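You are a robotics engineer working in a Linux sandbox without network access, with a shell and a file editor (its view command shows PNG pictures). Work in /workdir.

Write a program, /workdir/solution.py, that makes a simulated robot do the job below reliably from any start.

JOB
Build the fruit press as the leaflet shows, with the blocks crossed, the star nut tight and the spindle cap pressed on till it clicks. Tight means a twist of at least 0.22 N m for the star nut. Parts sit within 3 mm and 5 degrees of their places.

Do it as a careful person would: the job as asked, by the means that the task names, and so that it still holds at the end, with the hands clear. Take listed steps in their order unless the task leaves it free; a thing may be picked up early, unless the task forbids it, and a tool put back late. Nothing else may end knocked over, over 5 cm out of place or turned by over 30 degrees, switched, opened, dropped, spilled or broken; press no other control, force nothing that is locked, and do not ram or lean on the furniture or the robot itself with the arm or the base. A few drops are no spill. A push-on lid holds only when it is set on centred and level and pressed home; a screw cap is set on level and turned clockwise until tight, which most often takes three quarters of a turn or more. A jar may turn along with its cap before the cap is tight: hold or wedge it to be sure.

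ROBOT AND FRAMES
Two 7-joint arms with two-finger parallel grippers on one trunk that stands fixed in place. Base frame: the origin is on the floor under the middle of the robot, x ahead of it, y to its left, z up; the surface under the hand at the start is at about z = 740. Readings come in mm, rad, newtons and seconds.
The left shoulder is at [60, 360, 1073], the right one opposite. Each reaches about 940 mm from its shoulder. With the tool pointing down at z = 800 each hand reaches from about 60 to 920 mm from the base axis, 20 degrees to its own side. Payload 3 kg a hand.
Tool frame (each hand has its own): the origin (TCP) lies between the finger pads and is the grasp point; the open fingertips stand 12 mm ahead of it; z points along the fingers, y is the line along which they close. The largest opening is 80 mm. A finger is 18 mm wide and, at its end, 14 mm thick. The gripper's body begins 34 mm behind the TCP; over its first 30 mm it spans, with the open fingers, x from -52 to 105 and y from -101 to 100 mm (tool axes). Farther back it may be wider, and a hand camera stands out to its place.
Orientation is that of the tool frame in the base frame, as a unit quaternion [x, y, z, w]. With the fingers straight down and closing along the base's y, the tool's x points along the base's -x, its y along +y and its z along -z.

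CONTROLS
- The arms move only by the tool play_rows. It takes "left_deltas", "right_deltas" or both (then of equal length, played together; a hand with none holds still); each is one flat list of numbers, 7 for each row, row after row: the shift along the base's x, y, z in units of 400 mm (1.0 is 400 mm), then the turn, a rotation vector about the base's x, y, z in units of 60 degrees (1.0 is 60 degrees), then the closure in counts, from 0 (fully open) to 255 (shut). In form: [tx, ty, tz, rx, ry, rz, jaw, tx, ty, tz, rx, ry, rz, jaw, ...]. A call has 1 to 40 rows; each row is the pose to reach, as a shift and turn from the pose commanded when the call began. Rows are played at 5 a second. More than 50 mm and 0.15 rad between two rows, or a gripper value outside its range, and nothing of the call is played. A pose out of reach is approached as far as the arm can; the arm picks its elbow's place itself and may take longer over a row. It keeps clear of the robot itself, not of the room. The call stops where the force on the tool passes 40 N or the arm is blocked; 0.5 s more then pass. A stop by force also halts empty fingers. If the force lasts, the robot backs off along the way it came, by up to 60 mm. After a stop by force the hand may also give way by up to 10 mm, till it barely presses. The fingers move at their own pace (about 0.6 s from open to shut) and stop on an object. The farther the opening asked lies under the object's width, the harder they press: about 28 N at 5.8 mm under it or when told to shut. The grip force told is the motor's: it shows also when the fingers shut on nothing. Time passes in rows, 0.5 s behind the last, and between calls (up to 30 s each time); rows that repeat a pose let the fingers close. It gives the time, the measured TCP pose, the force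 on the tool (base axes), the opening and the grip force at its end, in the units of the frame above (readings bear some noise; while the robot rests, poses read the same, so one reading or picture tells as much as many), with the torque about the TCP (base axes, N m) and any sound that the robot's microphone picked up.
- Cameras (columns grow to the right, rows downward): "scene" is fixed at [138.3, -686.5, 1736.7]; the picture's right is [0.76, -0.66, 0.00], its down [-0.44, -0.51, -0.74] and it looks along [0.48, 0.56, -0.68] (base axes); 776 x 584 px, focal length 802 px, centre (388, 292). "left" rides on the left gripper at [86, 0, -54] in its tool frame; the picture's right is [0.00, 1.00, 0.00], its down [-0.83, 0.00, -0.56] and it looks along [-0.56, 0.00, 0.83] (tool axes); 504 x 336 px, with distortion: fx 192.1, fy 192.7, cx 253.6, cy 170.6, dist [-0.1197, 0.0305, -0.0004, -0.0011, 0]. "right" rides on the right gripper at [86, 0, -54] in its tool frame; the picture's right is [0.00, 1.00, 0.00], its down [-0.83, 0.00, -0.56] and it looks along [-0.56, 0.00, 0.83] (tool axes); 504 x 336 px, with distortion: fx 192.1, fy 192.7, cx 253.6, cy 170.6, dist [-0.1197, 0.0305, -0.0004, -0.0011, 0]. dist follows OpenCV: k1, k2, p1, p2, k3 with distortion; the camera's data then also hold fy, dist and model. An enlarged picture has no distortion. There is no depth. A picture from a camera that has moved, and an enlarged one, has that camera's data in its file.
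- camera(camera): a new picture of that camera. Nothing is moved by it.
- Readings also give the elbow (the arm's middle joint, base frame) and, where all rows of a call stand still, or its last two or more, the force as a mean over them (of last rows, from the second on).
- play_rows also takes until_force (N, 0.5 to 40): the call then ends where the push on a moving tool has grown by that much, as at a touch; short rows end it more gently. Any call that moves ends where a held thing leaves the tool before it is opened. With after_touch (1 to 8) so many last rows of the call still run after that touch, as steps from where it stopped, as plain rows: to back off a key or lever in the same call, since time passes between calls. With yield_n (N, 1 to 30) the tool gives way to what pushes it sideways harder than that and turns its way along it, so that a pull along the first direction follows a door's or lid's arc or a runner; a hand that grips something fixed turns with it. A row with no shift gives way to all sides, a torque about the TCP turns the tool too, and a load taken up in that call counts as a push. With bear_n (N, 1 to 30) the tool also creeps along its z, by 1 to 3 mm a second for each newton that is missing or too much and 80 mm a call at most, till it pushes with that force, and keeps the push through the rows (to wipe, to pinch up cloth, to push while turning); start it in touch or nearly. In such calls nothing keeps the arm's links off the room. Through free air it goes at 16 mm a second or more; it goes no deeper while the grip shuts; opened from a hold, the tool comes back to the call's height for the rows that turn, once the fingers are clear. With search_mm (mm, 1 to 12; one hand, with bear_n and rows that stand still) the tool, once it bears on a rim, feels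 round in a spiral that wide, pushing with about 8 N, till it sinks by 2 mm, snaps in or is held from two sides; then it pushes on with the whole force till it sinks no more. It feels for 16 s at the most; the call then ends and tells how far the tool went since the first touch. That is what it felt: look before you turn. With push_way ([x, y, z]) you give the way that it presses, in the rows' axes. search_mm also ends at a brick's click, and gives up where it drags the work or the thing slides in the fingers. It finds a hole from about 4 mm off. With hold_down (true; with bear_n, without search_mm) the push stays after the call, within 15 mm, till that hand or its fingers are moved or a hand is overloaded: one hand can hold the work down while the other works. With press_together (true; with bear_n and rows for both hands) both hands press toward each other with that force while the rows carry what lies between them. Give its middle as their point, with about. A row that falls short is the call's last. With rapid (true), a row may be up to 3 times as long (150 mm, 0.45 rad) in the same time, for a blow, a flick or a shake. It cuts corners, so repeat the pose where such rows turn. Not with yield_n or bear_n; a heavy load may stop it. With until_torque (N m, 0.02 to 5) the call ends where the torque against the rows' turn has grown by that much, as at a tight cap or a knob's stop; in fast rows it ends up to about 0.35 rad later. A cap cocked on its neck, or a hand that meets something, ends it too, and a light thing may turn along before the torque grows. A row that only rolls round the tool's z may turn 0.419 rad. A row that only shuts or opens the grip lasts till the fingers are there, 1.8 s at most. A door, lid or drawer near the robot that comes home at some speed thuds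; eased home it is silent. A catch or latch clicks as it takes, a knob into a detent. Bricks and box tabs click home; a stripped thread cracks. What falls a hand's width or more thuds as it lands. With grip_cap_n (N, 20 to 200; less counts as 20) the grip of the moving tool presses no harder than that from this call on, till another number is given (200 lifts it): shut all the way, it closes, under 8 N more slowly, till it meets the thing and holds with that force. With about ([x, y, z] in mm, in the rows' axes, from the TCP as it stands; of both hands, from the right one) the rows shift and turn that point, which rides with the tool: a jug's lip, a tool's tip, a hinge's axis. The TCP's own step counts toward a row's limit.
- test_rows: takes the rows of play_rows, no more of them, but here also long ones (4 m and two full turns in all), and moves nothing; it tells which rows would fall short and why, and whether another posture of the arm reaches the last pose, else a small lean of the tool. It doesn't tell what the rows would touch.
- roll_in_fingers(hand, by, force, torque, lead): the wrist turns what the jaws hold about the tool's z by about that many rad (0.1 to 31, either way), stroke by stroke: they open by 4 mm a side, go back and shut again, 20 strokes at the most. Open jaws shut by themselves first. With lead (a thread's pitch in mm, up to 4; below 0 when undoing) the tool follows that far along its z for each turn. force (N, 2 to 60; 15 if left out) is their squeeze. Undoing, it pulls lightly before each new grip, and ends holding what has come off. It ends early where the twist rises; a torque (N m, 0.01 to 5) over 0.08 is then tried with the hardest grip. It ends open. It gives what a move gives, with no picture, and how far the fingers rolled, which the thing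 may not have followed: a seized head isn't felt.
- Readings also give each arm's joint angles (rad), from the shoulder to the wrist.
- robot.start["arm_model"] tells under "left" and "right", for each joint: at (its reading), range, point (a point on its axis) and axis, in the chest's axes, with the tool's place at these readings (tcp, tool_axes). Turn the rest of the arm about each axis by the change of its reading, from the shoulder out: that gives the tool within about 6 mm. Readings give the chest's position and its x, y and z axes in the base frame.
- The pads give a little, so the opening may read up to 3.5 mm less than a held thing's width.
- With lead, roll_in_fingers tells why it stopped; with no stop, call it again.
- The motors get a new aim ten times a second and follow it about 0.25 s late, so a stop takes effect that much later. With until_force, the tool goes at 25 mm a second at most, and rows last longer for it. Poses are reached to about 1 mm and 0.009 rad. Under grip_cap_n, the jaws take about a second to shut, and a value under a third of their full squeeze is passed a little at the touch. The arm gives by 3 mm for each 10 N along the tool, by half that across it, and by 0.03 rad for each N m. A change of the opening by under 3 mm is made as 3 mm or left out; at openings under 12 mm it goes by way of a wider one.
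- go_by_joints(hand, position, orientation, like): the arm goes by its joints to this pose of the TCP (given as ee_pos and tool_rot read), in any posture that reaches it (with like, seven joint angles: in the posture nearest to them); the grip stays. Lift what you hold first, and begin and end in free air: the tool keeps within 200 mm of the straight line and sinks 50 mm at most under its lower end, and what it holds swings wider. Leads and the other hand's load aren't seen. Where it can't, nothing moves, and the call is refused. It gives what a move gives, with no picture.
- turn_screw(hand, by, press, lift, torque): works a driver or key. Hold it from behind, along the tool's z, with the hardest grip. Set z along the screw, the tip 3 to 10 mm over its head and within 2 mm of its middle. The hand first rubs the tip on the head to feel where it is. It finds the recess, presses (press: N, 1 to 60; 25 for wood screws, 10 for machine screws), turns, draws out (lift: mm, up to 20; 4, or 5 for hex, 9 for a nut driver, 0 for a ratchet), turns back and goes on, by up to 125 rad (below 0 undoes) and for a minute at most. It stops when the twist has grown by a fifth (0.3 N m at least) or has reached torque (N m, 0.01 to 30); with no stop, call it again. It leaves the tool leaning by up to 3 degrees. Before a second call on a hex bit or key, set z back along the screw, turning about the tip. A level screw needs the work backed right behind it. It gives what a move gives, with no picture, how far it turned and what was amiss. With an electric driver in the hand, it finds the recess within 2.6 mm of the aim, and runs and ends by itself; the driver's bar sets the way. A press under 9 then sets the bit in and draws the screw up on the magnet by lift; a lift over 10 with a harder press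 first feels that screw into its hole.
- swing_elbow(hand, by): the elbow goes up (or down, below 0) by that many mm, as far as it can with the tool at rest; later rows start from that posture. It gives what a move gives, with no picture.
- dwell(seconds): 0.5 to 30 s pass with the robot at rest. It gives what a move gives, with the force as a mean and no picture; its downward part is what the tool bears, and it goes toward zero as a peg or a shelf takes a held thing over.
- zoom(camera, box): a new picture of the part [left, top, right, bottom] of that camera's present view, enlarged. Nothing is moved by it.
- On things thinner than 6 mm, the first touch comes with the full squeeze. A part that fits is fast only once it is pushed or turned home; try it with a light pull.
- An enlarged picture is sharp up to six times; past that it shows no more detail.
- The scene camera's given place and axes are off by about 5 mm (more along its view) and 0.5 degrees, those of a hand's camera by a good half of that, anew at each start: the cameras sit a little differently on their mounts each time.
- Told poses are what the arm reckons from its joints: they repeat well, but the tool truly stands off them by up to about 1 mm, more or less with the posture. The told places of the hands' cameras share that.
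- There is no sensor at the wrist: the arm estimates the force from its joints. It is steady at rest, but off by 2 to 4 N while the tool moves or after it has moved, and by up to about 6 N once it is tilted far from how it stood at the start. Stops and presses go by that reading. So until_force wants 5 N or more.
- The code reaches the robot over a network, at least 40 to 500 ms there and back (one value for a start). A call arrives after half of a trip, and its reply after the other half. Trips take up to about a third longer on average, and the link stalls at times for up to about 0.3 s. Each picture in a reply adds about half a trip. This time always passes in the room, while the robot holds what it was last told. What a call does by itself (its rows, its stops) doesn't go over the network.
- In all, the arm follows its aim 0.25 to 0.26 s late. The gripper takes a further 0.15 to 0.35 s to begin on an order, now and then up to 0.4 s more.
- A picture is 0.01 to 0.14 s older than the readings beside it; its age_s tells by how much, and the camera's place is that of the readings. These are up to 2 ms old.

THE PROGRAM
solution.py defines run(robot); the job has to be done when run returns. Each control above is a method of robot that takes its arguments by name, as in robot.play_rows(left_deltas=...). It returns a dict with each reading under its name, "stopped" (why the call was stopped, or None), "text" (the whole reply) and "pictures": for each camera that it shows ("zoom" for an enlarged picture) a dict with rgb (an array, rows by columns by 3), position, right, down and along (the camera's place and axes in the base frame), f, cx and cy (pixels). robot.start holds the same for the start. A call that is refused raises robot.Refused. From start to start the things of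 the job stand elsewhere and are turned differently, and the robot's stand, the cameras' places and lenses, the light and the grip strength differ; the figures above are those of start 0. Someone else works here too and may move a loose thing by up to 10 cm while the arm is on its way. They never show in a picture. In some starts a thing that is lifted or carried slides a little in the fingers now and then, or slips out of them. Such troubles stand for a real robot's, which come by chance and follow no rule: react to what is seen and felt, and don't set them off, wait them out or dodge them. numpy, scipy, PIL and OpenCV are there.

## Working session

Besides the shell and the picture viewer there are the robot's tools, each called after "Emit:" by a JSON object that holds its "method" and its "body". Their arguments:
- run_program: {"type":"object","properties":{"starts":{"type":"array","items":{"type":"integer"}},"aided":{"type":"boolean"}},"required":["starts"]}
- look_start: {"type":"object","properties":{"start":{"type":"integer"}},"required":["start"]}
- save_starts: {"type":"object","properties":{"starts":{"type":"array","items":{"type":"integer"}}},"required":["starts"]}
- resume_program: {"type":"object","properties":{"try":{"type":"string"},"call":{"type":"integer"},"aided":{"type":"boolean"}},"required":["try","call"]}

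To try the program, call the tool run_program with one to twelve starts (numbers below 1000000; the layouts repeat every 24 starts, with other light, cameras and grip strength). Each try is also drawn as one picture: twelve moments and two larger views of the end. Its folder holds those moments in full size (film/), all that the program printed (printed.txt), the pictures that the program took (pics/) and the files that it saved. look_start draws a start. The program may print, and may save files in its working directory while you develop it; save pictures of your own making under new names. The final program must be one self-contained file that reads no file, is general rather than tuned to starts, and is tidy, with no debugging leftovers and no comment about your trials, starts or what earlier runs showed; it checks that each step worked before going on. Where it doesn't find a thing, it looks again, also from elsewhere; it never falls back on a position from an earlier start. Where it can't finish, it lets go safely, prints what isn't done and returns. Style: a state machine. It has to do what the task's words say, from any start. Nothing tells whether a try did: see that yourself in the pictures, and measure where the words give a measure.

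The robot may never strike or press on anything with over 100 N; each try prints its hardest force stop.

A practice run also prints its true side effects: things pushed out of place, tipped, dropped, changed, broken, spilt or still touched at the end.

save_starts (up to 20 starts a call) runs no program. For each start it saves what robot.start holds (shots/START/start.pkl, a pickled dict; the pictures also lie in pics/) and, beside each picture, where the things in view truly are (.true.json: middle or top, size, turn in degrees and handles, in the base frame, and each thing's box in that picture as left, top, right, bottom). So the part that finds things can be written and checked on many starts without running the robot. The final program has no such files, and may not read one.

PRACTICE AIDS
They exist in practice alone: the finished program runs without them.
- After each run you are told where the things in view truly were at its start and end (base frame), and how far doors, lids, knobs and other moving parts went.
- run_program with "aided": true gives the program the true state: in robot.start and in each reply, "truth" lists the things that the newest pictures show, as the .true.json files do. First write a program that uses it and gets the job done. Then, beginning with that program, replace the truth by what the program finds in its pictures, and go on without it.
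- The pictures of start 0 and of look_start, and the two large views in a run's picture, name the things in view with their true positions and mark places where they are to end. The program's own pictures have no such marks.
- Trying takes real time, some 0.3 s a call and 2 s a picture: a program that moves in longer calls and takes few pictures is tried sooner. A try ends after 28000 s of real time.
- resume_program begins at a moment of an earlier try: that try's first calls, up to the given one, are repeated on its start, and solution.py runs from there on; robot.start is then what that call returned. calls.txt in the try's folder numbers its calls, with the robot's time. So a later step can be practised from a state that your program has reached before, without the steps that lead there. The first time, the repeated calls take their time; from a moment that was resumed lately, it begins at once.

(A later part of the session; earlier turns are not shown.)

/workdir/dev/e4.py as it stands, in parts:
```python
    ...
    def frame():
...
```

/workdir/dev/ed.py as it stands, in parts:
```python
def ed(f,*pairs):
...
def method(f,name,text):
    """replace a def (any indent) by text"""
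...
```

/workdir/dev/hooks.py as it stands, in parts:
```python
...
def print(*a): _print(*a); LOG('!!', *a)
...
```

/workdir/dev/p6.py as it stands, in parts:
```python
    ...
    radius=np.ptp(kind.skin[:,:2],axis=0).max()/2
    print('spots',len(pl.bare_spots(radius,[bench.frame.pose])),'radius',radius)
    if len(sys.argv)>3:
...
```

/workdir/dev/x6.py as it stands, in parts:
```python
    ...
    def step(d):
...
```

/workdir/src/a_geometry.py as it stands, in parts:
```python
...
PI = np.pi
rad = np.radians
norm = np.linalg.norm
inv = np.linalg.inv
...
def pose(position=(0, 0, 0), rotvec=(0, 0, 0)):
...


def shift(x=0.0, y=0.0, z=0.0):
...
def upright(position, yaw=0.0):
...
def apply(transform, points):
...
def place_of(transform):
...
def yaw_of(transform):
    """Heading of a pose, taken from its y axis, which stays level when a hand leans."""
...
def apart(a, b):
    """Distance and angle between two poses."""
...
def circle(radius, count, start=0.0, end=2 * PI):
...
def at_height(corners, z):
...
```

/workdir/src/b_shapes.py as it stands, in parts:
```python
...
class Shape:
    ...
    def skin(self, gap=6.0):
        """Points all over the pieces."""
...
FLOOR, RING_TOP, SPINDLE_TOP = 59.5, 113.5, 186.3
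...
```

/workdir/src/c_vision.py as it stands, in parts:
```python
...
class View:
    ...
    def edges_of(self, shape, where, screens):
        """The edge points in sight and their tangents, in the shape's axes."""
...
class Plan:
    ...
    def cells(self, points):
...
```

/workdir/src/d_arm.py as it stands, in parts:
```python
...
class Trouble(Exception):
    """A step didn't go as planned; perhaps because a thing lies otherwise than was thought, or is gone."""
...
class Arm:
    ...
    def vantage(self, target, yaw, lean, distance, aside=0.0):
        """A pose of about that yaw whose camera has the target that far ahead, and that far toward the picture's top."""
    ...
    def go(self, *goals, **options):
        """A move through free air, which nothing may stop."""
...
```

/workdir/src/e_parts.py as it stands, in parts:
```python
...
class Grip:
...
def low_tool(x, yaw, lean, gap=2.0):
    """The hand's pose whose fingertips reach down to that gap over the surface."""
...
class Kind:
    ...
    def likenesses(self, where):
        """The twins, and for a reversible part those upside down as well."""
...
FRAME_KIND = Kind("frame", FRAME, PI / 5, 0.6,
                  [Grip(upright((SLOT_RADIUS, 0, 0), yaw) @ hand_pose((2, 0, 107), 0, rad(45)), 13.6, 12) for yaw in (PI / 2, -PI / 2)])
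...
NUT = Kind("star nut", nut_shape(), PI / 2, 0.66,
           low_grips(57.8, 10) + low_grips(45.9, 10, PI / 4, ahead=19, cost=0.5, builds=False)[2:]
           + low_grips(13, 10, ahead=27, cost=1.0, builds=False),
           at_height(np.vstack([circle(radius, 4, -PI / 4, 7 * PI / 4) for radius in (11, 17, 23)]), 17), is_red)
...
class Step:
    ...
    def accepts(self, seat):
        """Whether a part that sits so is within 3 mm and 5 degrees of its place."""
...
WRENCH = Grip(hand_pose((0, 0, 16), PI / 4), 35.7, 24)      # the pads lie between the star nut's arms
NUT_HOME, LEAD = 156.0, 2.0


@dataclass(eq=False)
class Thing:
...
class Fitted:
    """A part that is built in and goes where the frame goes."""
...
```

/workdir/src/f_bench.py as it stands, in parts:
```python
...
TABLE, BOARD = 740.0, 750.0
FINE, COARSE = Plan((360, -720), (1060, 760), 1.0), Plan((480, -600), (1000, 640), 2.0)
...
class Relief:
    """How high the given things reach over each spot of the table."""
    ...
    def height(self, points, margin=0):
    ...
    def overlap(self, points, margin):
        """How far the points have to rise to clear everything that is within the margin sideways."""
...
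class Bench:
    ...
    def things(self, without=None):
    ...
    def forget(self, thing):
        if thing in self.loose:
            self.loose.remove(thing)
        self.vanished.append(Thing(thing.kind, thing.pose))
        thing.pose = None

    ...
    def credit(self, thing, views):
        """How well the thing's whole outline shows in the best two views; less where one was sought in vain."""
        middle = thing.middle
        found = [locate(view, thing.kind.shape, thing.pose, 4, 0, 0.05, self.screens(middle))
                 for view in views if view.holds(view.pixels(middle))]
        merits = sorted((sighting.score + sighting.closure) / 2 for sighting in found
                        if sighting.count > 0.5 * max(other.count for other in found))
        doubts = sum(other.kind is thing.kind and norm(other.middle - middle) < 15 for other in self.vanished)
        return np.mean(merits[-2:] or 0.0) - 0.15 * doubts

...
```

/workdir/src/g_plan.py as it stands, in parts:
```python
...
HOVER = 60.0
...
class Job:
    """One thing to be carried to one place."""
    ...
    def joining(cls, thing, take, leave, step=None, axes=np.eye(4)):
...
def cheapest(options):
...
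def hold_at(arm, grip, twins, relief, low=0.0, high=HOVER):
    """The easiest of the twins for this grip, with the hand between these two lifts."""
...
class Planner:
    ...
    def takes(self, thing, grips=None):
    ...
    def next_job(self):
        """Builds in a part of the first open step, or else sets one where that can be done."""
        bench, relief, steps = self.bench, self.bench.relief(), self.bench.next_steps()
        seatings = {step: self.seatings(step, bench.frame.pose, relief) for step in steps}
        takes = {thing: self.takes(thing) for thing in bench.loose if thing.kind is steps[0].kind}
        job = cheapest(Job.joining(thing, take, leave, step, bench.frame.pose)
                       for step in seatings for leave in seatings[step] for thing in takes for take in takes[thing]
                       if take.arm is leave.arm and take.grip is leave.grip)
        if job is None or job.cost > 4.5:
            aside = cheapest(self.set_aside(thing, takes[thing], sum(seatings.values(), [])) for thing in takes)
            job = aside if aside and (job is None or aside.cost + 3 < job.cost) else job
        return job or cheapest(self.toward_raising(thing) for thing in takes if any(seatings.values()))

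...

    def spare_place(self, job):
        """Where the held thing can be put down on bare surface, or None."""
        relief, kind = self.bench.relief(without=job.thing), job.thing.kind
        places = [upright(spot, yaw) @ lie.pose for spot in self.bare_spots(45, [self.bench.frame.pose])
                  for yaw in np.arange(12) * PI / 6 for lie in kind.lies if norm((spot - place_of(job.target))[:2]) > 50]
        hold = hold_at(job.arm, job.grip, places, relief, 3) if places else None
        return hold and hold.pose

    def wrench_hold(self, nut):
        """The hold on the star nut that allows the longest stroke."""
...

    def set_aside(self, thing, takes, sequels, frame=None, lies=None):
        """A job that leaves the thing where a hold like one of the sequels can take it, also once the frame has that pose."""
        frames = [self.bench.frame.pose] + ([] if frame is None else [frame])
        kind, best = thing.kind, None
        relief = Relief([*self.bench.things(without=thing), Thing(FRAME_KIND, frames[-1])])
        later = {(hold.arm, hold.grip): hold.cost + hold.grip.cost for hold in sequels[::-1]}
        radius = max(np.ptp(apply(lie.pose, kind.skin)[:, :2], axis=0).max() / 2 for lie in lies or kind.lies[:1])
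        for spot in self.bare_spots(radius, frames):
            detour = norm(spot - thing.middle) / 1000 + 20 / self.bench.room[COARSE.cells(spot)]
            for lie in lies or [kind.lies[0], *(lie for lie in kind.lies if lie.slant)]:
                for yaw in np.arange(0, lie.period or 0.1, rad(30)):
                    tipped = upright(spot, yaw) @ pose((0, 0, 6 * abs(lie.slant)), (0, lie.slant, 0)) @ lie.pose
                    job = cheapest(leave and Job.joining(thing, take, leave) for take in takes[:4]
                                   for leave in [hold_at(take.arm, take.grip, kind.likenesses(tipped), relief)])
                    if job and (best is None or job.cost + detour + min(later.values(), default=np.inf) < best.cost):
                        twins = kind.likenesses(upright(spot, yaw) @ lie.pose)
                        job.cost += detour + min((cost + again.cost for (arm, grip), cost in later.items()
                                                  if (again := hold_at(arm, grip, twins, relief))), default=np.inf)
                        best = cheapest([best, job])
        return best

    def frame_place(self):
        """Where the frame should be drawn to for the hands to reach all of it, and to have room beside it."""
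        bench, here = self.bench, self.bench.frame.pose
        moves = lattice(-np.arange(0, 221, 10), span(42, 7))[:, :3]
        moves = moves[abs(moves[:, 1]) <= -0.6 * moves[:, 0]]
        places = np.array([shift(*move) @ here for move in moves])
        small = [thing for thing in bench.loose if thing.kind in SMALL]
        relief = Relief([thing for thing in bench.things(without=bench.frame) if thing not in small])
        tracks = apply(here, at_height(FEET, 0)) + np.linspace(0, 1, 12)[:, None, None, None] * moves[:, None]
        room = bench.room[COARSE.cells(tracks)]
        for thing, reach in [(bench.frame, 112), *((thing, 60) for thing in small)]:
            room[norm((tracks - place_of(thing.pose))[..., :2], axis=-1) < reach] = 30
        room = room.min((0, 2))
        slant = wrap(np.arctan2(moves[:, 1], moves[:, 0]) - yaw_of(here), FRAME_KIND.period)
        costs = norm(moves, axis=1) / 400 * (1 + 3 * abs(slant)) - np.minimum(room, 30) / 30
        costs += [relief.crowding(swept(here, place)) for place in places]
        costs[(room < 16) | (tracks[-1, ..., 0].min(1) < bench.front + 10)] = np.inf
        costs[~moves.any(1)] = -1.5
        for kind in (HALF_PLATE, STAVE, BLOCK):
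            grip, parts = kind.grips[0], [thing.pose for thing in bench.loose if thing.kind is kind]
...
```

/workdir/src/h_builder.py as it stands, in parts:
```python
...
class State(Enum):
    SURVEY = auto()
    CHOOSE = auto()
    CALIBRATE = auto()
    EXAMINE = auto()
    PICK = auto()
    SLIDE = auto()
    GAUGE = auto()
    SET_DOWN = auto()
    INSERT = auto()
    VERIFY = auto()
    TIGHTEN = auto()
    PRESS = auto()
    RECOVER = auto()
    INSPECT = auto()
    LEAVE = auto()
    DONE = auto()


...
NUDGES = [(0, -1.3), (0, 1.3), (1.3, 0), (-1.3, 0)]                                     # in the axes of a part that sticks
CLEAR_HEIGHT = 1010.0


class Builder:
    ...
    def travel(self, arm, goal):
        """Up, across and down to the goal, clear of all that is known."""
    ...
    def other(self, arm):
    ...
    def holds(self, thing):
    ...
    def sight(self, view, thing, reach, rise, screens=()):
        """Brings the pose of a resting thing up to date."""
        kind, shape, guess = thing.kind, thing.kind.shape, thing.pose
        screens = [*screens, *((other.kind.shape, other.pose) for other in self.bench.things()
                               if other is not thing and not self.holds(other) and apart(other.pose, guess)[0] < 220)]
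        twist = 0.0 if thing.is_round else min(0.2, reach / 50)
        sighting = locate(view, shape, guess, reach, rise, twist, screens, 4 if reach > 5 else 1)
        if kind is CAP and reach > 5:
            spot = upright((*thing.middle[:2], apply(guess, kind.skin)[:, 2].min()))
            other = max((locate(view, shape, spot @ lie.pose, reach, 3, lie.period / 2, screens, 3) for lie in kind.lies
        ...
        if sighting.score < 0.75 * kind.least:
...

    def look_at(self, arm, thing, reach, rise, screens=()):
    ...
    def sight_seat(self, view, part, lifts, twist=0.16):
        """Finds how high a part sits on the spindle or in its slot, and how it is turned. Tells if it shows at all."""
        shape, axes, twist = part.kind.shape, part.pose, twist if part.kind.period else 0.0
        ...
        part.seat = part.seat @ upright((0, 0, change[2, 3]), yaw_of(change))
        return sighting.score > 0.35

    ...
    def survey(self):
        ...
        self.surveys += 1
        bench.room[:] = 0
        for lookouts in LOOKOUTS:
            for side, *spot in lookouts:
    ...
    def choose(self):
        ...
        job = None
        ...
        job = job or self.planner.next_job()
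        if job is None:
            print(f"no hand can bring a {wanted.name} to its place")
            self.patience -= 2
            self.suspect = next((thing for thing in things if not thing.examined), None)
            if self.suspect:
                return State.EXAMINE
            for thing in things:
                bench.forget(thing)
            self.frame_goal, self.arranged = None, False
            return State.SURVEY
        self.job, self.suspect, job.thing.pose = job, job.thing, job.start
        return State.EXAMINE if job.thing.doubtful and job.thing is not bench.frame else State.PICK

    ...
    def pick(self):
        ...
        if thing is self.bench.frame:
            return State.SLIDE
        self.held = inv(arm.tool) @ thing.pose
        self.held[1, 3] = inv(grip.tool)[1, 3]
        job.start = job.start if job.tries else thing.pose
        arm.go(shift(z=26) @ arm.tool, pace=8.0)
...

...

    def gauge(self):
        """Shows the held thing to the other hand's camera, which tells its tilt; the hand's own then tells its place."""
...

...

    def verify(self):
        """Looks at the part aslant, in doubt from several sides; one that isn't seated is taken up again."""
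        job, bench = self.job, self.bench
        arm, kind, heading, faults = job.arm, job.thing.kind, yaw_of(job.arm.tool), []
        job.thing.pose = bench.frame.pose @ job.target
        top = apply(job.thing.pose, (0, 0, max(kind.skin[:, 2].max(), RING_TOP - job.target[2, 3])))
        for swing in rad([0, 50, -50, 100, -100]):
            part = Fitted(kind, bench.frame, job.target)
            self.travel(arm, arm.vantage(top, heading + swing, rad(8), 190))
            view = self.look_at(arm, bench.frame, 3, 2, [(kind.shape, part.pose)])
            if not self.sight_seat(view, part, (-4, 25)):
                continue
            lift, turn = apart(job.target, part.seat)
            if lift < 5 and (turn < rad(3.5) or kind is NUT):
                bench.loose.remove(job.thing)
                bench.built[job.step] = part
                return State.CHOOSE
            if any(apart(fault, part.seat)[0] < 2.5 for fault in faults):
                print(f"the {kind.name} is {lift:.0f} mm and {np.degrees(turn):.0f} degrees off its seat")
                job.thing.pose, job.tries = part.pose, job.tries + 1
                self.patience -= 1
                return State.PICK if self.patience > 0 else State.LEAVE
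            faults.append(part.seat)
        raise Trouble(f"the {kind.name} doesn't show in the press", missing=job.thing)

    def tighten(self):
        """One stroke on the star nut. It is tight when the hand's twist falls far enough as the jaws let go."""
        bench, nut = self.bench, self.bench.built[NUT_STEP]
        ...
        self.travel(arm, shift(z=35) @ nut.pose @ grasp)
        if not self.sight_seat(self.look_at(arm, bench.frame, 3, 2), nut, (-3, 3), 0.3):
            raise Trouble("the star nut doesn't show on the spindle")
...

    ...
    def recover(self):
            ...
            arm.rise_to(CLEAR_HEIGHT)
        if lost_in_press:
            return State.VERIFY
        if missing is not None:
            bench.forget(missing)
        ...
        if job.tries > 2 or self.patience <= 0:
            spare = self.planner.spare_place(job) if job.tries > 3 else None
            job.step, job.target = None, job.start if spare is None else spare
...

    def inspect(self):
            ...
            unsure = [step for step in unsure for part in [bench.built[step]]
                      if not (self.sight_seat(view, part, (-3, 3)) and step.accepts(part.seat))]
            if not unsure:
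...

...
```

View /workdir/dev/m.png

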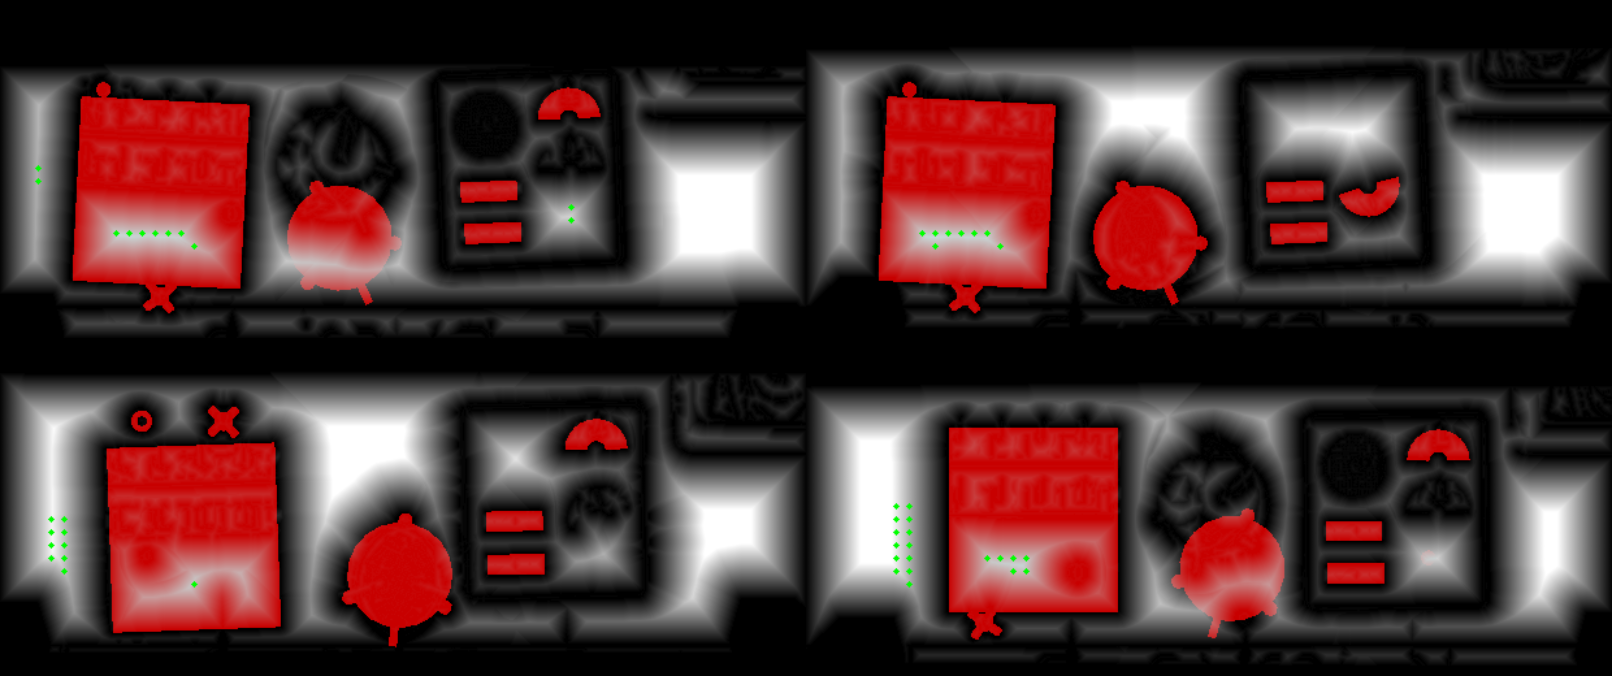

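```bash
cd /workdir; grep -h -A1 "until_force.: 6" runs/033_start5[0-4]/log.txt | grep touch | sed 's/ T\[.*Q/ /' | cut -c1-120 | head -4; cat > dev/t.py <<'EOF'
from ed import *
ed('e','''NUT_HOME, LEAD = 156.0, 2.0
''','''NUT_HOME, LEAD = 156.0, 2.0
TOUCH_GAP = 6.0
TOUCHES = [Grip(low_tool(0, 0, rad(lean), TOUCH_GAP), 0, 0, lean / 100) for lean in (0, 20, 40)]    # shut fingers over a spot
''')
ed('f','self.vanished.append(Thing(thing.kind, thing.pose))','self.vanished.append(Thing(thing.kind, thing.pose, examined=thing.examined))',
'''        doubts = sum(other.kind is thing.kind and norm(other.middle - middle) < 15 for other in self.vanished)
        return np.mean(merits[-2:] or 0.0) - 0.15 * doubts''',
'''        doubts = [0.03 if other.examined else 0.15 for other in self.vanished
                  if other.kind is thing.kind and norm(other.middle - middle) < 15]
        return np.mean(merits[-2:] or 0.0) - sum(doubts)''')
method('g','spare_place','''
    def spare_place(self, job):
        """Where the held thing can be put down on bare surface, or None."""
        relief, kind = self.bench.relief(without=job.thing), job.thing.kind
        places = [twin for spot, lie in self.bare_places(kind, kind.lies, relief, [self.bench.frame.pose])
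                  if norm(place_of(spot - job.target)[:2]) > 50 for twin in kind.likenesses(spot @ lie.pose)]
        hold = hold_at(job.arm, job.grip, places, relief, 3) if places else None
        return hold and hold.pose
''')
method('g','bare_spots','''
    def bare_places(self, kind, lies, relief, frames):
        """Turned spots and lies that give a part bare surface under and round it, away from these poses of the frame."""
        bench = self.bench
        spots = COARSE.points(TABLE + 2)[::10, ::10][bench.room[::10, ::10] > 22]
        spots[:, 2] = np.maximum(relief.height(spots), spots[:, 2])
        low = bench.front, bench.frame.pose[1, 3] - 400, TABLE
        high = bench.rack.pose[0, 3] + 30, bench.rack.pose[1, 3] + 220, BOARD + 2
        for spot in spots[((spots > low) & (spots < high)).all(1)]:
            for lie in lies if all(norm((spot - place_of(frame))[:2]) > 170 for frame in frames) else ():
                for yaw in np.arange(0, lie.period or 0.1, rad(30)):
                    foot = at_height(apply(upright(spot, yaw) @ lie.pose, kind.skin)[:, :2], spot[2] + 1)
                    if bench.room[COARSE.cells(foot)].min() > 8 and foot[:, 0].min() > bench.front and relief.overlap(foot, 12) < 0:
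                        yield upright(spot, yaw), lie
''')
method('g','set_aside','''
    def set_aside(self, thing, takes, sequels, frame=None, lies=None):
        """A job that leaves the thing where a hold like one of the sequels can take it, also once the frame has that pose."""
        if not takes or not sequels:
            return None
        frames = [self.bench.frame.pose] + ([] if frame is None else [frame])
        kind, best = thing.kind, None
        relief = Relief([*self.bench.things(without=thing), Thing(FRAME_KIND, frames[-1])])
        later = {(hold.arm, hold.grip): hold.cost + hold.grip.cost for hold in sequels[::-1]}
        lies = lies or [kind.lies[0], *(lie for lie in kind.lies if lie.slant)]
        for spot, lie in self.bare_places(kind, lies, relief, frames):
            room = self.bench.room[COARSE.cells(apply(spot @ lie.pose, kind.skin))].min()
            detour = norm(place_of(spot) - thing.middle) / 1000 + 10 / max(room, 8)
            tipped = kind.likenesses(spot @ pose((0, 0, 6 * abs(lie.slant)), (0, lie.slant, 0)) @ lie.pose)
            job = cheapest(leave and Job.joining(thing, take, leave) for take in takes[:4]
                           for leave in [hold_at(take.arm, take.grip, tipped, relief)])
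            if job and (best is None or job.cost + detour + min(later.values()) < best.cost):
                job.cost += detour + min((cost + again.cost for (arm, grip), cost in later.items()
                                          if (again := hold_at(arm, grip, kind.likenesses(spot @ lie.pose), relief))), default=np.inf)
                best = cheapest([best, job])
        return best

    def dragging_job(self, thing):
        """A job that draws a low thing, which no hand can take where it lies, over the surface to where one can."""
        bench, kind, relief = self.bench, thing.kind, self.bench.relief(without=thing)
        grips, points, best = kind.grips + kind.shifting_grips, apply(thing.pose, kind.skin), None
        if np.ptp(points[:, 2]) > 50 or self.takes(thing, grips):
            return None
        top = points[points[:, 2] > points[:, 2].max() - 3]
        spot = np.append(top[:, :2].mean(0), top[:, 2].max())
        end = max(top - spot, key=norm) * (0.6, 0.6, 0)
        touches = [touch for aside in (0, end, -end) for yaw in np.arange(8) * PI / 4
                   for touch in self.holds([upright(spot + aside, yaw)], relief, TOUCHES, -TOUCH_GAP, shunned=thing.shunned)]
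        inner = at_height((0.85 * points + 0.15 * thing.middle)[:, :2], points[:, 2].min() + 6)
        for move in at_height(np.vstack([circle(length, 24) for length in (35, 70, 105, 140)]), 0):
            blocked = [np.mean(relief.height(inner + share * move) > inner[0, 2]) for share in np.linspace(0, 1, 9)]
            room = bench.room[COARSE.cells(points + move)].min()
            if blocked[-1] or max(blocked) > blocked[0] or (points + move)[:, 0].min() < bench.front + 5:
                continue
            cost, goal = norm(move) / 100 + 10 / max(room, 3), shift(*move) @ thing.pose
            if best and cost > best.cost:
                continue
            cost += min((hold.cost + hold.grip.cost for hold in self.holds(kind.likenesses(goal), relief, grips)), default=np.inf)
            for touch in touches:
                total = cost + touch.cost + touch.grip.cost + norm(place_of(touch.pose) - spot) / 50
                if total < (best.cost if best else np.inf):
                    along = [hold_at(touch.arm, touch.grip, [shift(*share * move) @ touch.pose], relief, -TOUCH_GAP)
                             for share in (0.25, 0.5, 0.75, 1)]
                    if all(along):
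                        grip = Grip(inv(thing.pose) @ touch.pose @ touch.grip.tool, 0, 0)
                        total += max(hold.cost for hold in along)
                        best = cheapest([best, Job(thing, touch.arm, grip, thing.pose, goal, cost=total)])
        return best
''')
ed('h','''    SLIDE = auto()
''','''    SLIDE = auto()
    DRAG = auto()
''',
'''        twist = 0.0 if thing.is_round else min(0.2, reach / 50)
''','''        if len(view.edges_of(shape, guess, screens)[0]) < 25:
            return
        twist = 0.0 if thing.is_round else min(0.2, reach / 50)
''',
'"""Brings the pose of a resting thing up to date."""','"""Brings the pose of a resting thing up to date, unless it is hidden behind things that are known."""',
'''        bench.room[:] = 0
''','',
'''        if job is None:
            print(f"no hand can bring a {wanted.name} to its place")
            self.patience -= 2
            self.suspect = next((thing for thing in things if not thing.examined), None)
            if self.suspect:
                return State.EXAMINE
            for thing in things:''','''        self.suspect = next((thing for thing in things if not thing.examined), None)
        if job is None and self.suspect:
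            return State.EXAMINE
        job = job or cheapest(self.planner.dragging_job(thing) for thing in things)
        if job is None:
            print(f"no hand can bring a {wanted.name} to its place")
            self.patience -= 3
            for thing in things:''',
'''            return State.SLIDE
''','''            return State.SLIDE
        if not grip.width:
            return State.DRAG
''',
'''    def gauge(self):''','''    def drag(self):
        """Draws a thing out of a tight spot, with the shut fingertips pressed lightly on its top."""
        job = self.job
        arm, thing, way = job.arm, job.thing, shift(*place_of(job.target - job.start))
        thing.doubtful, thing.examined, thing.shunned = True, False, []
        self.patience -= 1
        if not arm.move(shift(z=-TOUCH_GAP - 8) @ arm.tool, pace=1.5, until_force=7):
            raise Trouble(f"the fingertips missed the {thing.kind.name}")
        pressed = shift(z=-2) @ arm.tool
        arm.go(pressed, way @ pressed, shift(z=8) @ way @ pressed, pace=5.0)
        thing.pose = way @ thing.pose
        arm.go(shift(z=HOVER) @ arm.tool, pace=15.0)
        return State.CHOOSE

    def gauge(self):''',
'''Tells if it shows at all."""''','''Tells how well it shows."""''',
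'return sighting.score > 0.35','return sighting.score',
'if not self.sight_seat(self.look_at(arm, bench.frame, 3, 2), nut, (-3, 3), 0.3):','if self.sight_seat(self.look_at(arm, bench.frame, 3, 2), nut, (-3, 3), 0.3) < FAINT:',
'if not (self.sight_seat(view, part, (-3, 3)) and step.accepts(part.seat))]','if self.sight_seat(view, part, (-3, 3)) < FAINT or not step.accepts(part.seat)]',
'''CLEAR_HEIGHT = 1010.0
''','''CLEAR_HEIGHT = 1010.0
FAINT, PLAIN = 0.35, 0.55       # scores of a part in the press
''',
'''        if lost_in_press:
''','''        if lost_in_press:
            job.thing.doubtful = True
''')
method('h','verify','''
    def verify(self):
        """Looks at the part aslant, in doubt till two views agree; one that isn't seated is taken up again."""
        job, bench = self.job, self.bench
        arm, thing, kind, heading, seats = job.arm, job.thing, job.thing.kind, yaw_of(job.arm.tool), []
        thing.pose = bench.frame.pose @ job.target
        top = apply(thing.pose, (0, 0, max(kind.skin[:, 2].max(), RING_TOP - job.target[2, 3])))
        for swing in rad([0, 50, -50, 100, -100]):
            part = Fitted(kind, bench.frame, job.target)
            self.travel(arm, arm.vantage(top, heading + swing, rad(8), 190))
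            view = self.look_at(arm, bench.frame, 3, 2, [(kind.shape, part.pose)])
            if self.sight_seat(view, part, (-4, 25)) < (PLAIN if thing.doubtful else FAINT):
                continue
            lift, turn = apart(job.target, part.seat)
            seated, agreed = lift < 5 and (turn < rad(3.5) or kind is NUT), any(apart(seat, part.seat)[0] < 2.5 for seat in seats)
            if seated and (agreed or not thing.doubtful):
                bench.loose.remove(thing)
                bench.built[job.step] = part
                return State.CHOOSE
            if agreed:
                print(f"the {kind.name} is {lift:.0f} mm and {np.degrees(turn):.0f} degrees off its seat")
                thing.pose, job.tries = part.pose, job.tries + 1
                self.patience -= 1
                return State.PICK if self.patience > 0 else State.LEAVE
            seats.append(part.seat)
        raise Trouble(f"the {kind.name} doesn't show in the press", missing=thing)
''')
EOF
cd dev; python t.py; cd ..; grep -n "bare_spots" -r src dev/*.py | cut -c1-80; grep -h "SEAT" -B1 runs/033_start*/log.txt | grep "fit #" | grep -v frame | awk '{split($4,a,"/"); if($3=="half"||$3=="star"||$3=="spindle"||$3=="drain"||1){k=$3; n[k]++; if(a[1]<0.55) l[k]++; if(a[1]<0.65) m[k]++}} END{for(k in n) print k,n[k],l[k]+0,m[k]+0}'
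```

```text
dev/p4.py:10:    print(np.array(pl.bare_spots(29,[bench.frame.pose])).round().to
dev/p6.py:13:    print('spots',len(pl.bare_spots(radius,[bench.frame.pose])),'ra
dev/t.py:22:method('g','bare_spots','''
star 84 0 0
drain 12 0 0
spindle 16 0 0
washer 9 0 0
block 35 0 3
half 23 0 0
stave 109 0 1
```

```bash
cd /workdir; ls; wc -l src/*; ls dev; ls runs | tail -20; cat dev/mk.sh
```

```text
__pycache__
bak
dev
pics
runs
shots
solution.py
src
start0
   108 src/a_geometry.py
   283 src/b_shapes.py
   272 src/c_vision.py
   238 src/d_arm.py
   196 src/e_parts.py
   171 src/f_bench.py
   262 src/g_plan.py
   575 src/h_builder.py
  2105 total
base.py
bench0.pkl
bench1.pkl
bench3.pkl
bench9.pkl
c1.py
c2.py
c3.py
det.pkl
e1.py
e2.py
e3.py
e4.py
e5.py
e6.py
ed.py
f.sh
g1.pkl
g1.py
g2.pkl
g2.py
g3.py
g4.pkl
g4.py
g5.py
g6.py
gfit.py
hooks.py
j1.py
j2.py
k1.py
k2.py
l1.py
leaf.png
lib.py
m.png
m2.png
mk.sh
mont.py
p1.py
p2.py
p3.py
p4.py
p5.py
p6.py
post.pkl
r1.py
r2.py
s.sh
s2.py
s3.py
s4.py
s5.py
s6.py
show.py
st1.py
stitch.py
t.py
tools.py
v1.py
v2.py
v3.py
v4.py
v5.py
v6.py
x1.py
x2.py
x3.py
x4.py
x5.py
x6.py
x7.py
029_start43
029_start44
029_start45
029_start46
029_start47
030_start2
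031_start46
032_start46
033_start48
033_start49
033_start50
033_start51
033_start52
033_start53
033_start54
033_start55
033_start56
033_start57
033_start58
033_start59
#!/bin/bash
# mk.sh [final | config-lines-file]
cd /workdir
if [ "$1" = final ]; then cat src/*.py > solution.py; else
python - "$@" <<'PY'
import sys,glob
s=''.join(open(f).read() for f in sorted(glob.glob('src/*.py')))
cfg='\n'.join(open(a).read() if a.endswith('.py') else ("RESUME=%r"%('/workdir/'+a) if a.endswith('.pkl') else a) for a in sys.argv[1:])
open('solution.py','w').write(s+open('dev/hooks.py').read().replace('#CONFIG',cfg))
PY
fi
python -m py_compile solution.py
```

```bash
cd /workdir; cat src/g_plan.py
```

```text
# ---------------------------------------------------------------------------------------------
# Planning

HOVER = 60.0
ELBOW_ROOM = 150.0      # round the frame's axis, where no small part should lie
SMALL = (WASHER, NUT, CAP)
UNDERSIDE = FRAME_KIND.skin[FRAME_KIND.skin[:, 2] < 52] + (0, 0, 3)


@dataclass
class Hold:
    """A way to have a hand on a thing at some place."""
    cost: float
    arm: Arm
    grip: Grip
    pose: np.ndarray        # the twin of the thing's pose that the grip refers to


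@dataclass
class Job:
    """One thing to be carried to one place."""
    thing: Thing
    arm: Arm
    grip: Grip
    start: np.ndarray       # the twin of the thing's pose that the grip refers to
    target: np.ndarray      # the thing's pose at the end; in the frame's axes if it is built in
    step: Step = None
    cost: float = 0.0
    tries: int = 0
    gaugings: int = 0

    @classmethod
    def joining(cls, thing, take, leave, step=None, axes=np.eye(4)):
        return cls(thing, take.arm, take.grip, take.pose, inv(axes) @ leave.pose, step, take.cost + leave.cost + take.grip.cost)


def cheapest(options):
    return min((option for option in options if option and option.cost < np.inf),
               key=lambda option: option.cost, default=None)


def hold_at(arm, grip, twins, relief, low=0.0, high=HOVER):
    """The easiest of the twins for this grip, with the hand between these two lifts."""
    tools, best = np.array(twins) @ grip.tool, None
    costs = np.maximum(*(arm.strain(shift(z=lift) @ tools) for lift in (low, high))) + 0.02 * abs(arm.posture(tools)[1] + PI / 2)
    for index in np.argsort(costs):
        if costs[index] < (best.cost if best else np.inf):
            points = np.vstack([apply(twins[index], grip.skin), arm.forearm(tools[index])]) + (0, 0, low)
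            best = cheapest([best, Hold(costs[index] + relief.crowding(points), arm, grip, twins[index])])
    return best


def swept(start, goal):
    """Points that the frame's underside passes through when it is drawn from one pose to the other."""
    return np.vstack([apply(start, UNDERSIDE) + share * place_of(goal - start) * (1, 1, 0) for share in np.linspace(0.1, 1, 10)])


class Planner:
    """Chooses hands, grips and places."""

    def __init__(self, bench, arms):
        self.bench, self.arms = bench, arms

    def holds(self, twins, relief, grips, low=0.0, high=HOVER, shunned=()):
        found = []
        for grip in grips:
            fresh = [twin for twin in twins if all(apart(twin @ grip.tool, tool)[1] > 0.2 for tool in shunned)]
            found += [hold_at(arm, grip, fresh, relief, low, high) for arm in self.arms if fresh]
        return sorted(filter(None, found), key=lambda hold: hold.cost + hold.grip.cost)

    def takes(self, thing, grips=None):
        twins, relief = thing.kind.likenesses(thing.pose), self.bench.relief(without=thing)
        return self.holds(twins, relief, grips or thing.kind.grips, shunned=thing.shunned)

    def seatings(self, step, frame, relief, grips=None):
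        grips = grips or [grip for grip in step.kind.grips if grip.builds]
        return self.holds(step.kind.twins(frame @ step.seat), relief, grips, step.slide, step.entry - step.seat[2, 3] + 25)

    def next_job(self):
        """Builds in a part of the first open step, or else sets one where that can be done."""
        bench, relief, steps = self.bench, self.bench.relief(), self.bench.next_steps()
        seatings = {step: self.seatings(step, bench.frame.pose, relief) for step in steps}
        takes = {thing: self.takes(thing) for thing in bench.loose if thing.kind is steps[0].kind}
        job = cheapest(Job.joining(thing, take, leave, step, bench.frame.pose)
                       for step in seatings for leave in seatings[step] for thing in takes for take in takes[thing]
                       if take.arm is leave.arm and take.grip is leave.grip)
        if job is None or job.cost > 4.5:
            aside = cheapest(self.set_aside(thing, takes[thing], sum(seatings.values(), [])) for thing in takes)
            job = aside if aside and (job is None or aside.cost + 3 < job.cost) else job
        return job or cheapest(self.toward_raising(thing) for thing in takes if any(seatings.values()))

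    def toward_raising(self, thing):
        """A job that turns a toppled thing over, or shifts it into the open, so that it can be set upright."""
        kind = thing.kind
        if not kind.toppled or thing.pose[2, 2] > 0.8:
            return None
        turning = [Hold(0.0, arm, grip, None) for arm in self.arms for grip in kind.grips]
        raising = [hold for hold in turning if abs(hold.grip.tool[2, 1]) < 0.1]
        return (self.set_aside(thing, self.takes(thing), raising, lies=kind.toppled)
                or self.set_aside(thing, self.takes(thing, kind.shifting_grips), turning, lies=kind.toppled))

    def reseat(self, job, grip):
        """Chooses the seat anew for a part that is held in that grip. Tells whether there is one."""
        frame, relief = self.bench.frame.pose, self.bench.relief(without=job.thing)
        best = cheapest(Job.joining(job.thing, leave, leave, step, frame) for step in self.bench.next_steps()
                        for leave in self.seatings(step, frame, relief, [grip]) if leave.arm is job.arm)
        if best:
            job.step, job.target = best.step, best.target
        return best is not None

    def spare_place(self, job):
        """Where the held thing can be put down on bare surface, or None."""
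        relief, kind = self.bench.relief(without=job.thing), job.thing.kind
        places = [twin for spot, lie in self.bare_places(kind, kind.lies, relief, [self.bench.frame.pose])
                  if norm(place_of(spot - job.target)[:2]) > 50 for twin in kind.likenesses(spot @ lie.pose)]
        hold = hold_at(job.arm, job.grip, places, relief, 3) if places else None
        return hold and hold.pose

    def wrench_hold(self, nut):
        """The hold on the star nut that allows the longest stroke."""
        holds = [Hold(arm.strain(tool) - arm.clockwise_room(tool), arm, WRENCH, twin)
                 for arm in self.arms for twin in NUT.twins(nut.pose) for tool in [twin @ WRENCH.tool]
                 if arm.strain(shift(z=30) @ tool) < 1]
        if not holds:
            raise Trouble("no hand can turn the star nut")
        return cheapest(holds)

    def bare_places(self, kind, lies, relief, frames):
        """Turned spots and lies that give a part bare surface under and round it, away from these poses of the frame."""
        bench = self.bench
        spots = COARSE.points(TABLE + 2)[::10, ::10][bench.room[::10, ::10] > 22]
        spots[:, 2] = np.maximum(relief.height(spots), spots[:, 2])
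        low = bench.front, bench.frame.pose[1, 3] - 400, TABLE
        high = bench.rack.pose[0, 3] + 30, bench.rack.pose[1, 3] + 220, BOARD + 2
        for spot in spots[((spots > low) & (spots < high)).all(1)]:
            for lie in lies if all(norm((spot - place_of(frame))[:2]) > 170 for frame in frames) else ():
                for yaw in np.arange(0, lie.period or 0.1, rad(30)):
                    foot = at_height(apply(upright(spot, yaw) @ lie.pose, kind.skin)[:, :2], spot[2] + 1)
                    if bench.room[COARSE.cells(foot)].min() > 8 and foot[:, 0].min() > bench.front and relief.overlap(foot, 12) < 0:
                        yield upright(spot, yaw), lie

    def set_aside(self, thing, takes, sequels, frame=None, lies=None):
        """A job that leaves the thing where a hold like one of the sequels can take it, also once the frame has that pose."""
        if not takes or not sequels:
            return None
        frames = [self.bench.frame.pose] + ([] if frame is None else [frame])
        kind, best = thing.kind, None
        relief = Relief([*self.bench.things(without=thing), Thing(FRAME_KIND, frames[-1])])
        later = {(hold.arm, hold.grip): hold.cost + hold.grip.cost for hold in sequels[::-1]}
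        lies = lies or [kind.lies[0], *(lie for lie in kind.lies if lie.slant)]
        for spot, lie in self.bare_places(kind, lies, relief, frames):
            room = self.bench.room[COARSE.cells(apply(spot @ lie.pose, kind.skin))].min()
            detour = norm(place_of(spot) - thing.middle) / 1000 + 10 / max(room, 8)
            tipped = kind.likenesses(spot @ pose((0, 0, 6 * abs(lie.slant)), (0, lie.slant, 0)) @ lie.pose)
            job = cheapest(leave and Job.joining(thing, take, leave) for take in takes[:4]
                           for leave in [hold_at(take.arm, take.grip, tipped, relief)])
            if job and (best is None or job.cost + detour + min(later.values()) < best.cost):
                job.cost += detour + min((cost + again.cost for (arm, grip), cost in later.items()
                                          if (again := hold_at(arm, grip, kind.likenesses(spot @ lie.pose), relief))), default=np.inf)
                best = cheapest([best, job])
        return best

    def dragging_job(self, thing):
        """A job that draws a low thing, which no hand can take where it lies, over the surface to where one can."""
        bench, kind, relief = self.bench, thing.kind, self.bench.relief(without=thing)
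        grips, points, best = kind.grips + kind.shifting_grips, apply(thing.pose, kind.skin), None
        if np.ptp(points[:, 2]) > 50 or self.takes(thing, grips):
            return None
        top = points[points[:, 2] > points[:, 2].max() - 3]
        spot = np.append(top[:, :2].mean(0), top[:, 2].max())
        end = max(top - spot, key=norm) * (0.6, 0.6, 0)
        touches = [touch for aside in (0, end, -end) for yaw in np.arange(8) * PI / 4
                   for touch in self.holds([upright(spot + aside, yaw)], relief, TOUCHES, -TOUCH_GAP, shunned=thing.shunned)]
        inner = at_height((0.85 * points + 0.15 * thing.middle)[:, :2], points[:, 2].min() + 6)
        for move in at_height(np.vstack([circle(length, 24) for length in (35, 70, 105, 140)]), 0):
            blocked = [np.mean(relief.height(inner + share * move) > inner[0, 2]) for share in np.linspace(0, 1, 9)]
            room = bench.room[COARSE.cells(points + move)].min()
            if blocked[-1] or max(blocked) > blocked[0] or (points + move)[:, 0].min() < bench.front + 5:
                continue
            cost, goal = norm(move) / 100 + 10 / max(room, 3), shift(*move) @ thing.pose
            if best and cost > best.cost:
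                continue
            cost += min((hold.cost + hold.grip.cost for hold in self.holds(kind.likenesses(goal), relief, grips)), default=np.inf)
            for touch in touches:
                total = cost + touch.cost + touch.grip.cost + norm(place_of(touch.pose) - spot) / 50
                if total < (best.cost if best else np.inf):
                    along = [hold_at(touch.arm, touch.grip, [shift(*share * move) @ touch.pose], relief, -TOUCH_GAP)
                             for share in (0.25, 0.5, 0.75, 1)]
                    if all(along):
                        grip = Grip(inv(thing.pose) @ touch.pose @ touch.grip.tool, 0, 0)
                        total += max(hold.cost for hold in along)
                        best = cheapest([best, Job(thing, touch.arm, grip, thing.pose, goal, cost=total)])
        return best

    def frame_place(self):
        """Where the frame should be drawn to for the hands to reach all of it, and to have room beside it."""
        bench, here = self.bench, self.bench.frame.pose
        moves = lattice(-np.arange(0, 221, 10), span(42, 7))[:, :3]
        moves = moves[abs(moves[:, 1]) <= -0.6 * moves[:, 0]]
        places = np.array([shift(*move) @ here for move in moves])
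        small = [thing for thing in bench.loose if thing.kind in SMALL]
        relief = Relief([thing for thing in bench.things(without=bench.frame) if thing not in small])
        tracks = apply(here, at_height(FEET, 0)) + np.linspace(0, 1, 12)[:, None, None, None] * moves[:, None]
        room = bench.room[COARSE.cells(tracks)]
        for thing, reach in [(bench.frame, 112), *((thing, 60) for thing in small)]:
            room[norm((tracks - place_of(thing.pose))[..., :2], axis=-1) < reach] = 30
        room = room.min((0, 2))
        slant = wrap(np.arctan2(moves[:, 1], moves[:, 0]) - yaw_of(here), FRAME_KIND.period)
        costs = norm(moves, axis=1) / 400 * (1 + 3 * abs(slant)) - np.minimum(room, 30) / 30
        costs += [relief.crowding(swept(here, place)) for place in places]
        costs[(room < 16) | (tracks[-1, ..., 0].min(1) < bench.front + 10)] = np.inf
        costs[~moves.any(1)] = -1.5
        for kind in (HALF_PLATE, STAVE, BLOCK):
            grip, parts = kind.grips[0], [thing.pose for thing in bench.loose if thing.kind is kind]
            if not parts:
                continue
            arm = min(self.arms, key=lambda arm: norm(place_of(np.mean(parts, axis=0)) - arm.shoulder))
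            hands = np.vstack([apply(min(kind.twins(part), key=lambda twin: arm.posture(twin @ grip.tool)[0]), grip.skin)
                               for part in parts])
            gaps = KDTree(hands[hands[:, 2] < TABLE + 150, :2]).query(place_of(places)[:, :2])[0]
            costs += np.maximum(0, 80 - gaps) / 3
            for step in STEPS:
                if step.kind is kind and step not in bench.built:
                    tools = np.array([places @ twin @ grip.tool for twin in kind.twins(step.seat)])
                    strains = np.maximum(*(arm.strain(shift(8, 0, lift) @ tools) for lift in (0, 75))).min(0)
                    costs += 0.3 * np.minimum(strains, 5) ** 2
        places = places[np.argsort(costs)[:min(30, np.isfinite(costs).sum()) or 1]]
        return next((place for place in places if self.leaves_in_reach(place, small)), places[0])

    def leaves_in_reach(self, frame, things):
        """Whether those of the things that needn't make way can still be taken once the press is built at that pose."""
        press = [Thing(FRAME_KIND, frame), *(Thing(STAVE, frame @ step.seat) for step in STEPS if step.kind is STAVE)]
        relief = Relief([self.bench.rack, *press])
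        return all(self.holds(thing.kind.twins(thing.pose), relief, thing.kind.grips) for thing in things
                   if norm((thing.middle - place_of(frame))[:2]) > ELBOW_ROOM)

    def arranging_job(self, goal):
        """Clears the frame's way of small parts, then draws the frame to the goal; None once it is there."""
        bench, frame = self.bench, self.bench.frame
        way = place_of(goal - frame.pose) * (1, 1, 0)
        if way[0] > -15:
            return None
        for thing in bench.loose:
            if thing.kind in SMALL and (norm((thing.middle - place_of(goal))[:2]) <= ELBOW_ROOM
                                        or Relief([thing]).overlap(swept(frame.pose, goal), 12) > 0):
                step = next(step for step in STEPS if step.kind is thing.kind)
                job = self.set_aside(thing, self.takes(thing), self.seatings(step, goal, Relief([])), goal)
                if job:
                    return job
        near, far = Relief([thing for thing in bench.things() if thing is not frame]), bench.relief(without=frame)
        jobs = []
        for twin in FRAME_KIND.twins(frame.pose):
            slant = abs(wrap(yaw_of(twin) - np.arctan2(way[1], way[0])))
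            for take in self.holds([twin], near, FRAME_KIND.grips) if slant < rad(40) else ():
                leave = hold_at(take.arm, take.grip, [shift(*way) @ twin], far)
                if leave:
                    grip = Grip(inv(frame.pose) @ twin @ take.grip.tool, take.grip.width, take.grip.slack)
                    cost = take.cost + leave.cost + 4 * slant
                    jobs.append(Job(frame, take.arm, grip, frame.pose, shift(*way) @ frame.pose, cost=cost))
        return cheapest(jobs)
```

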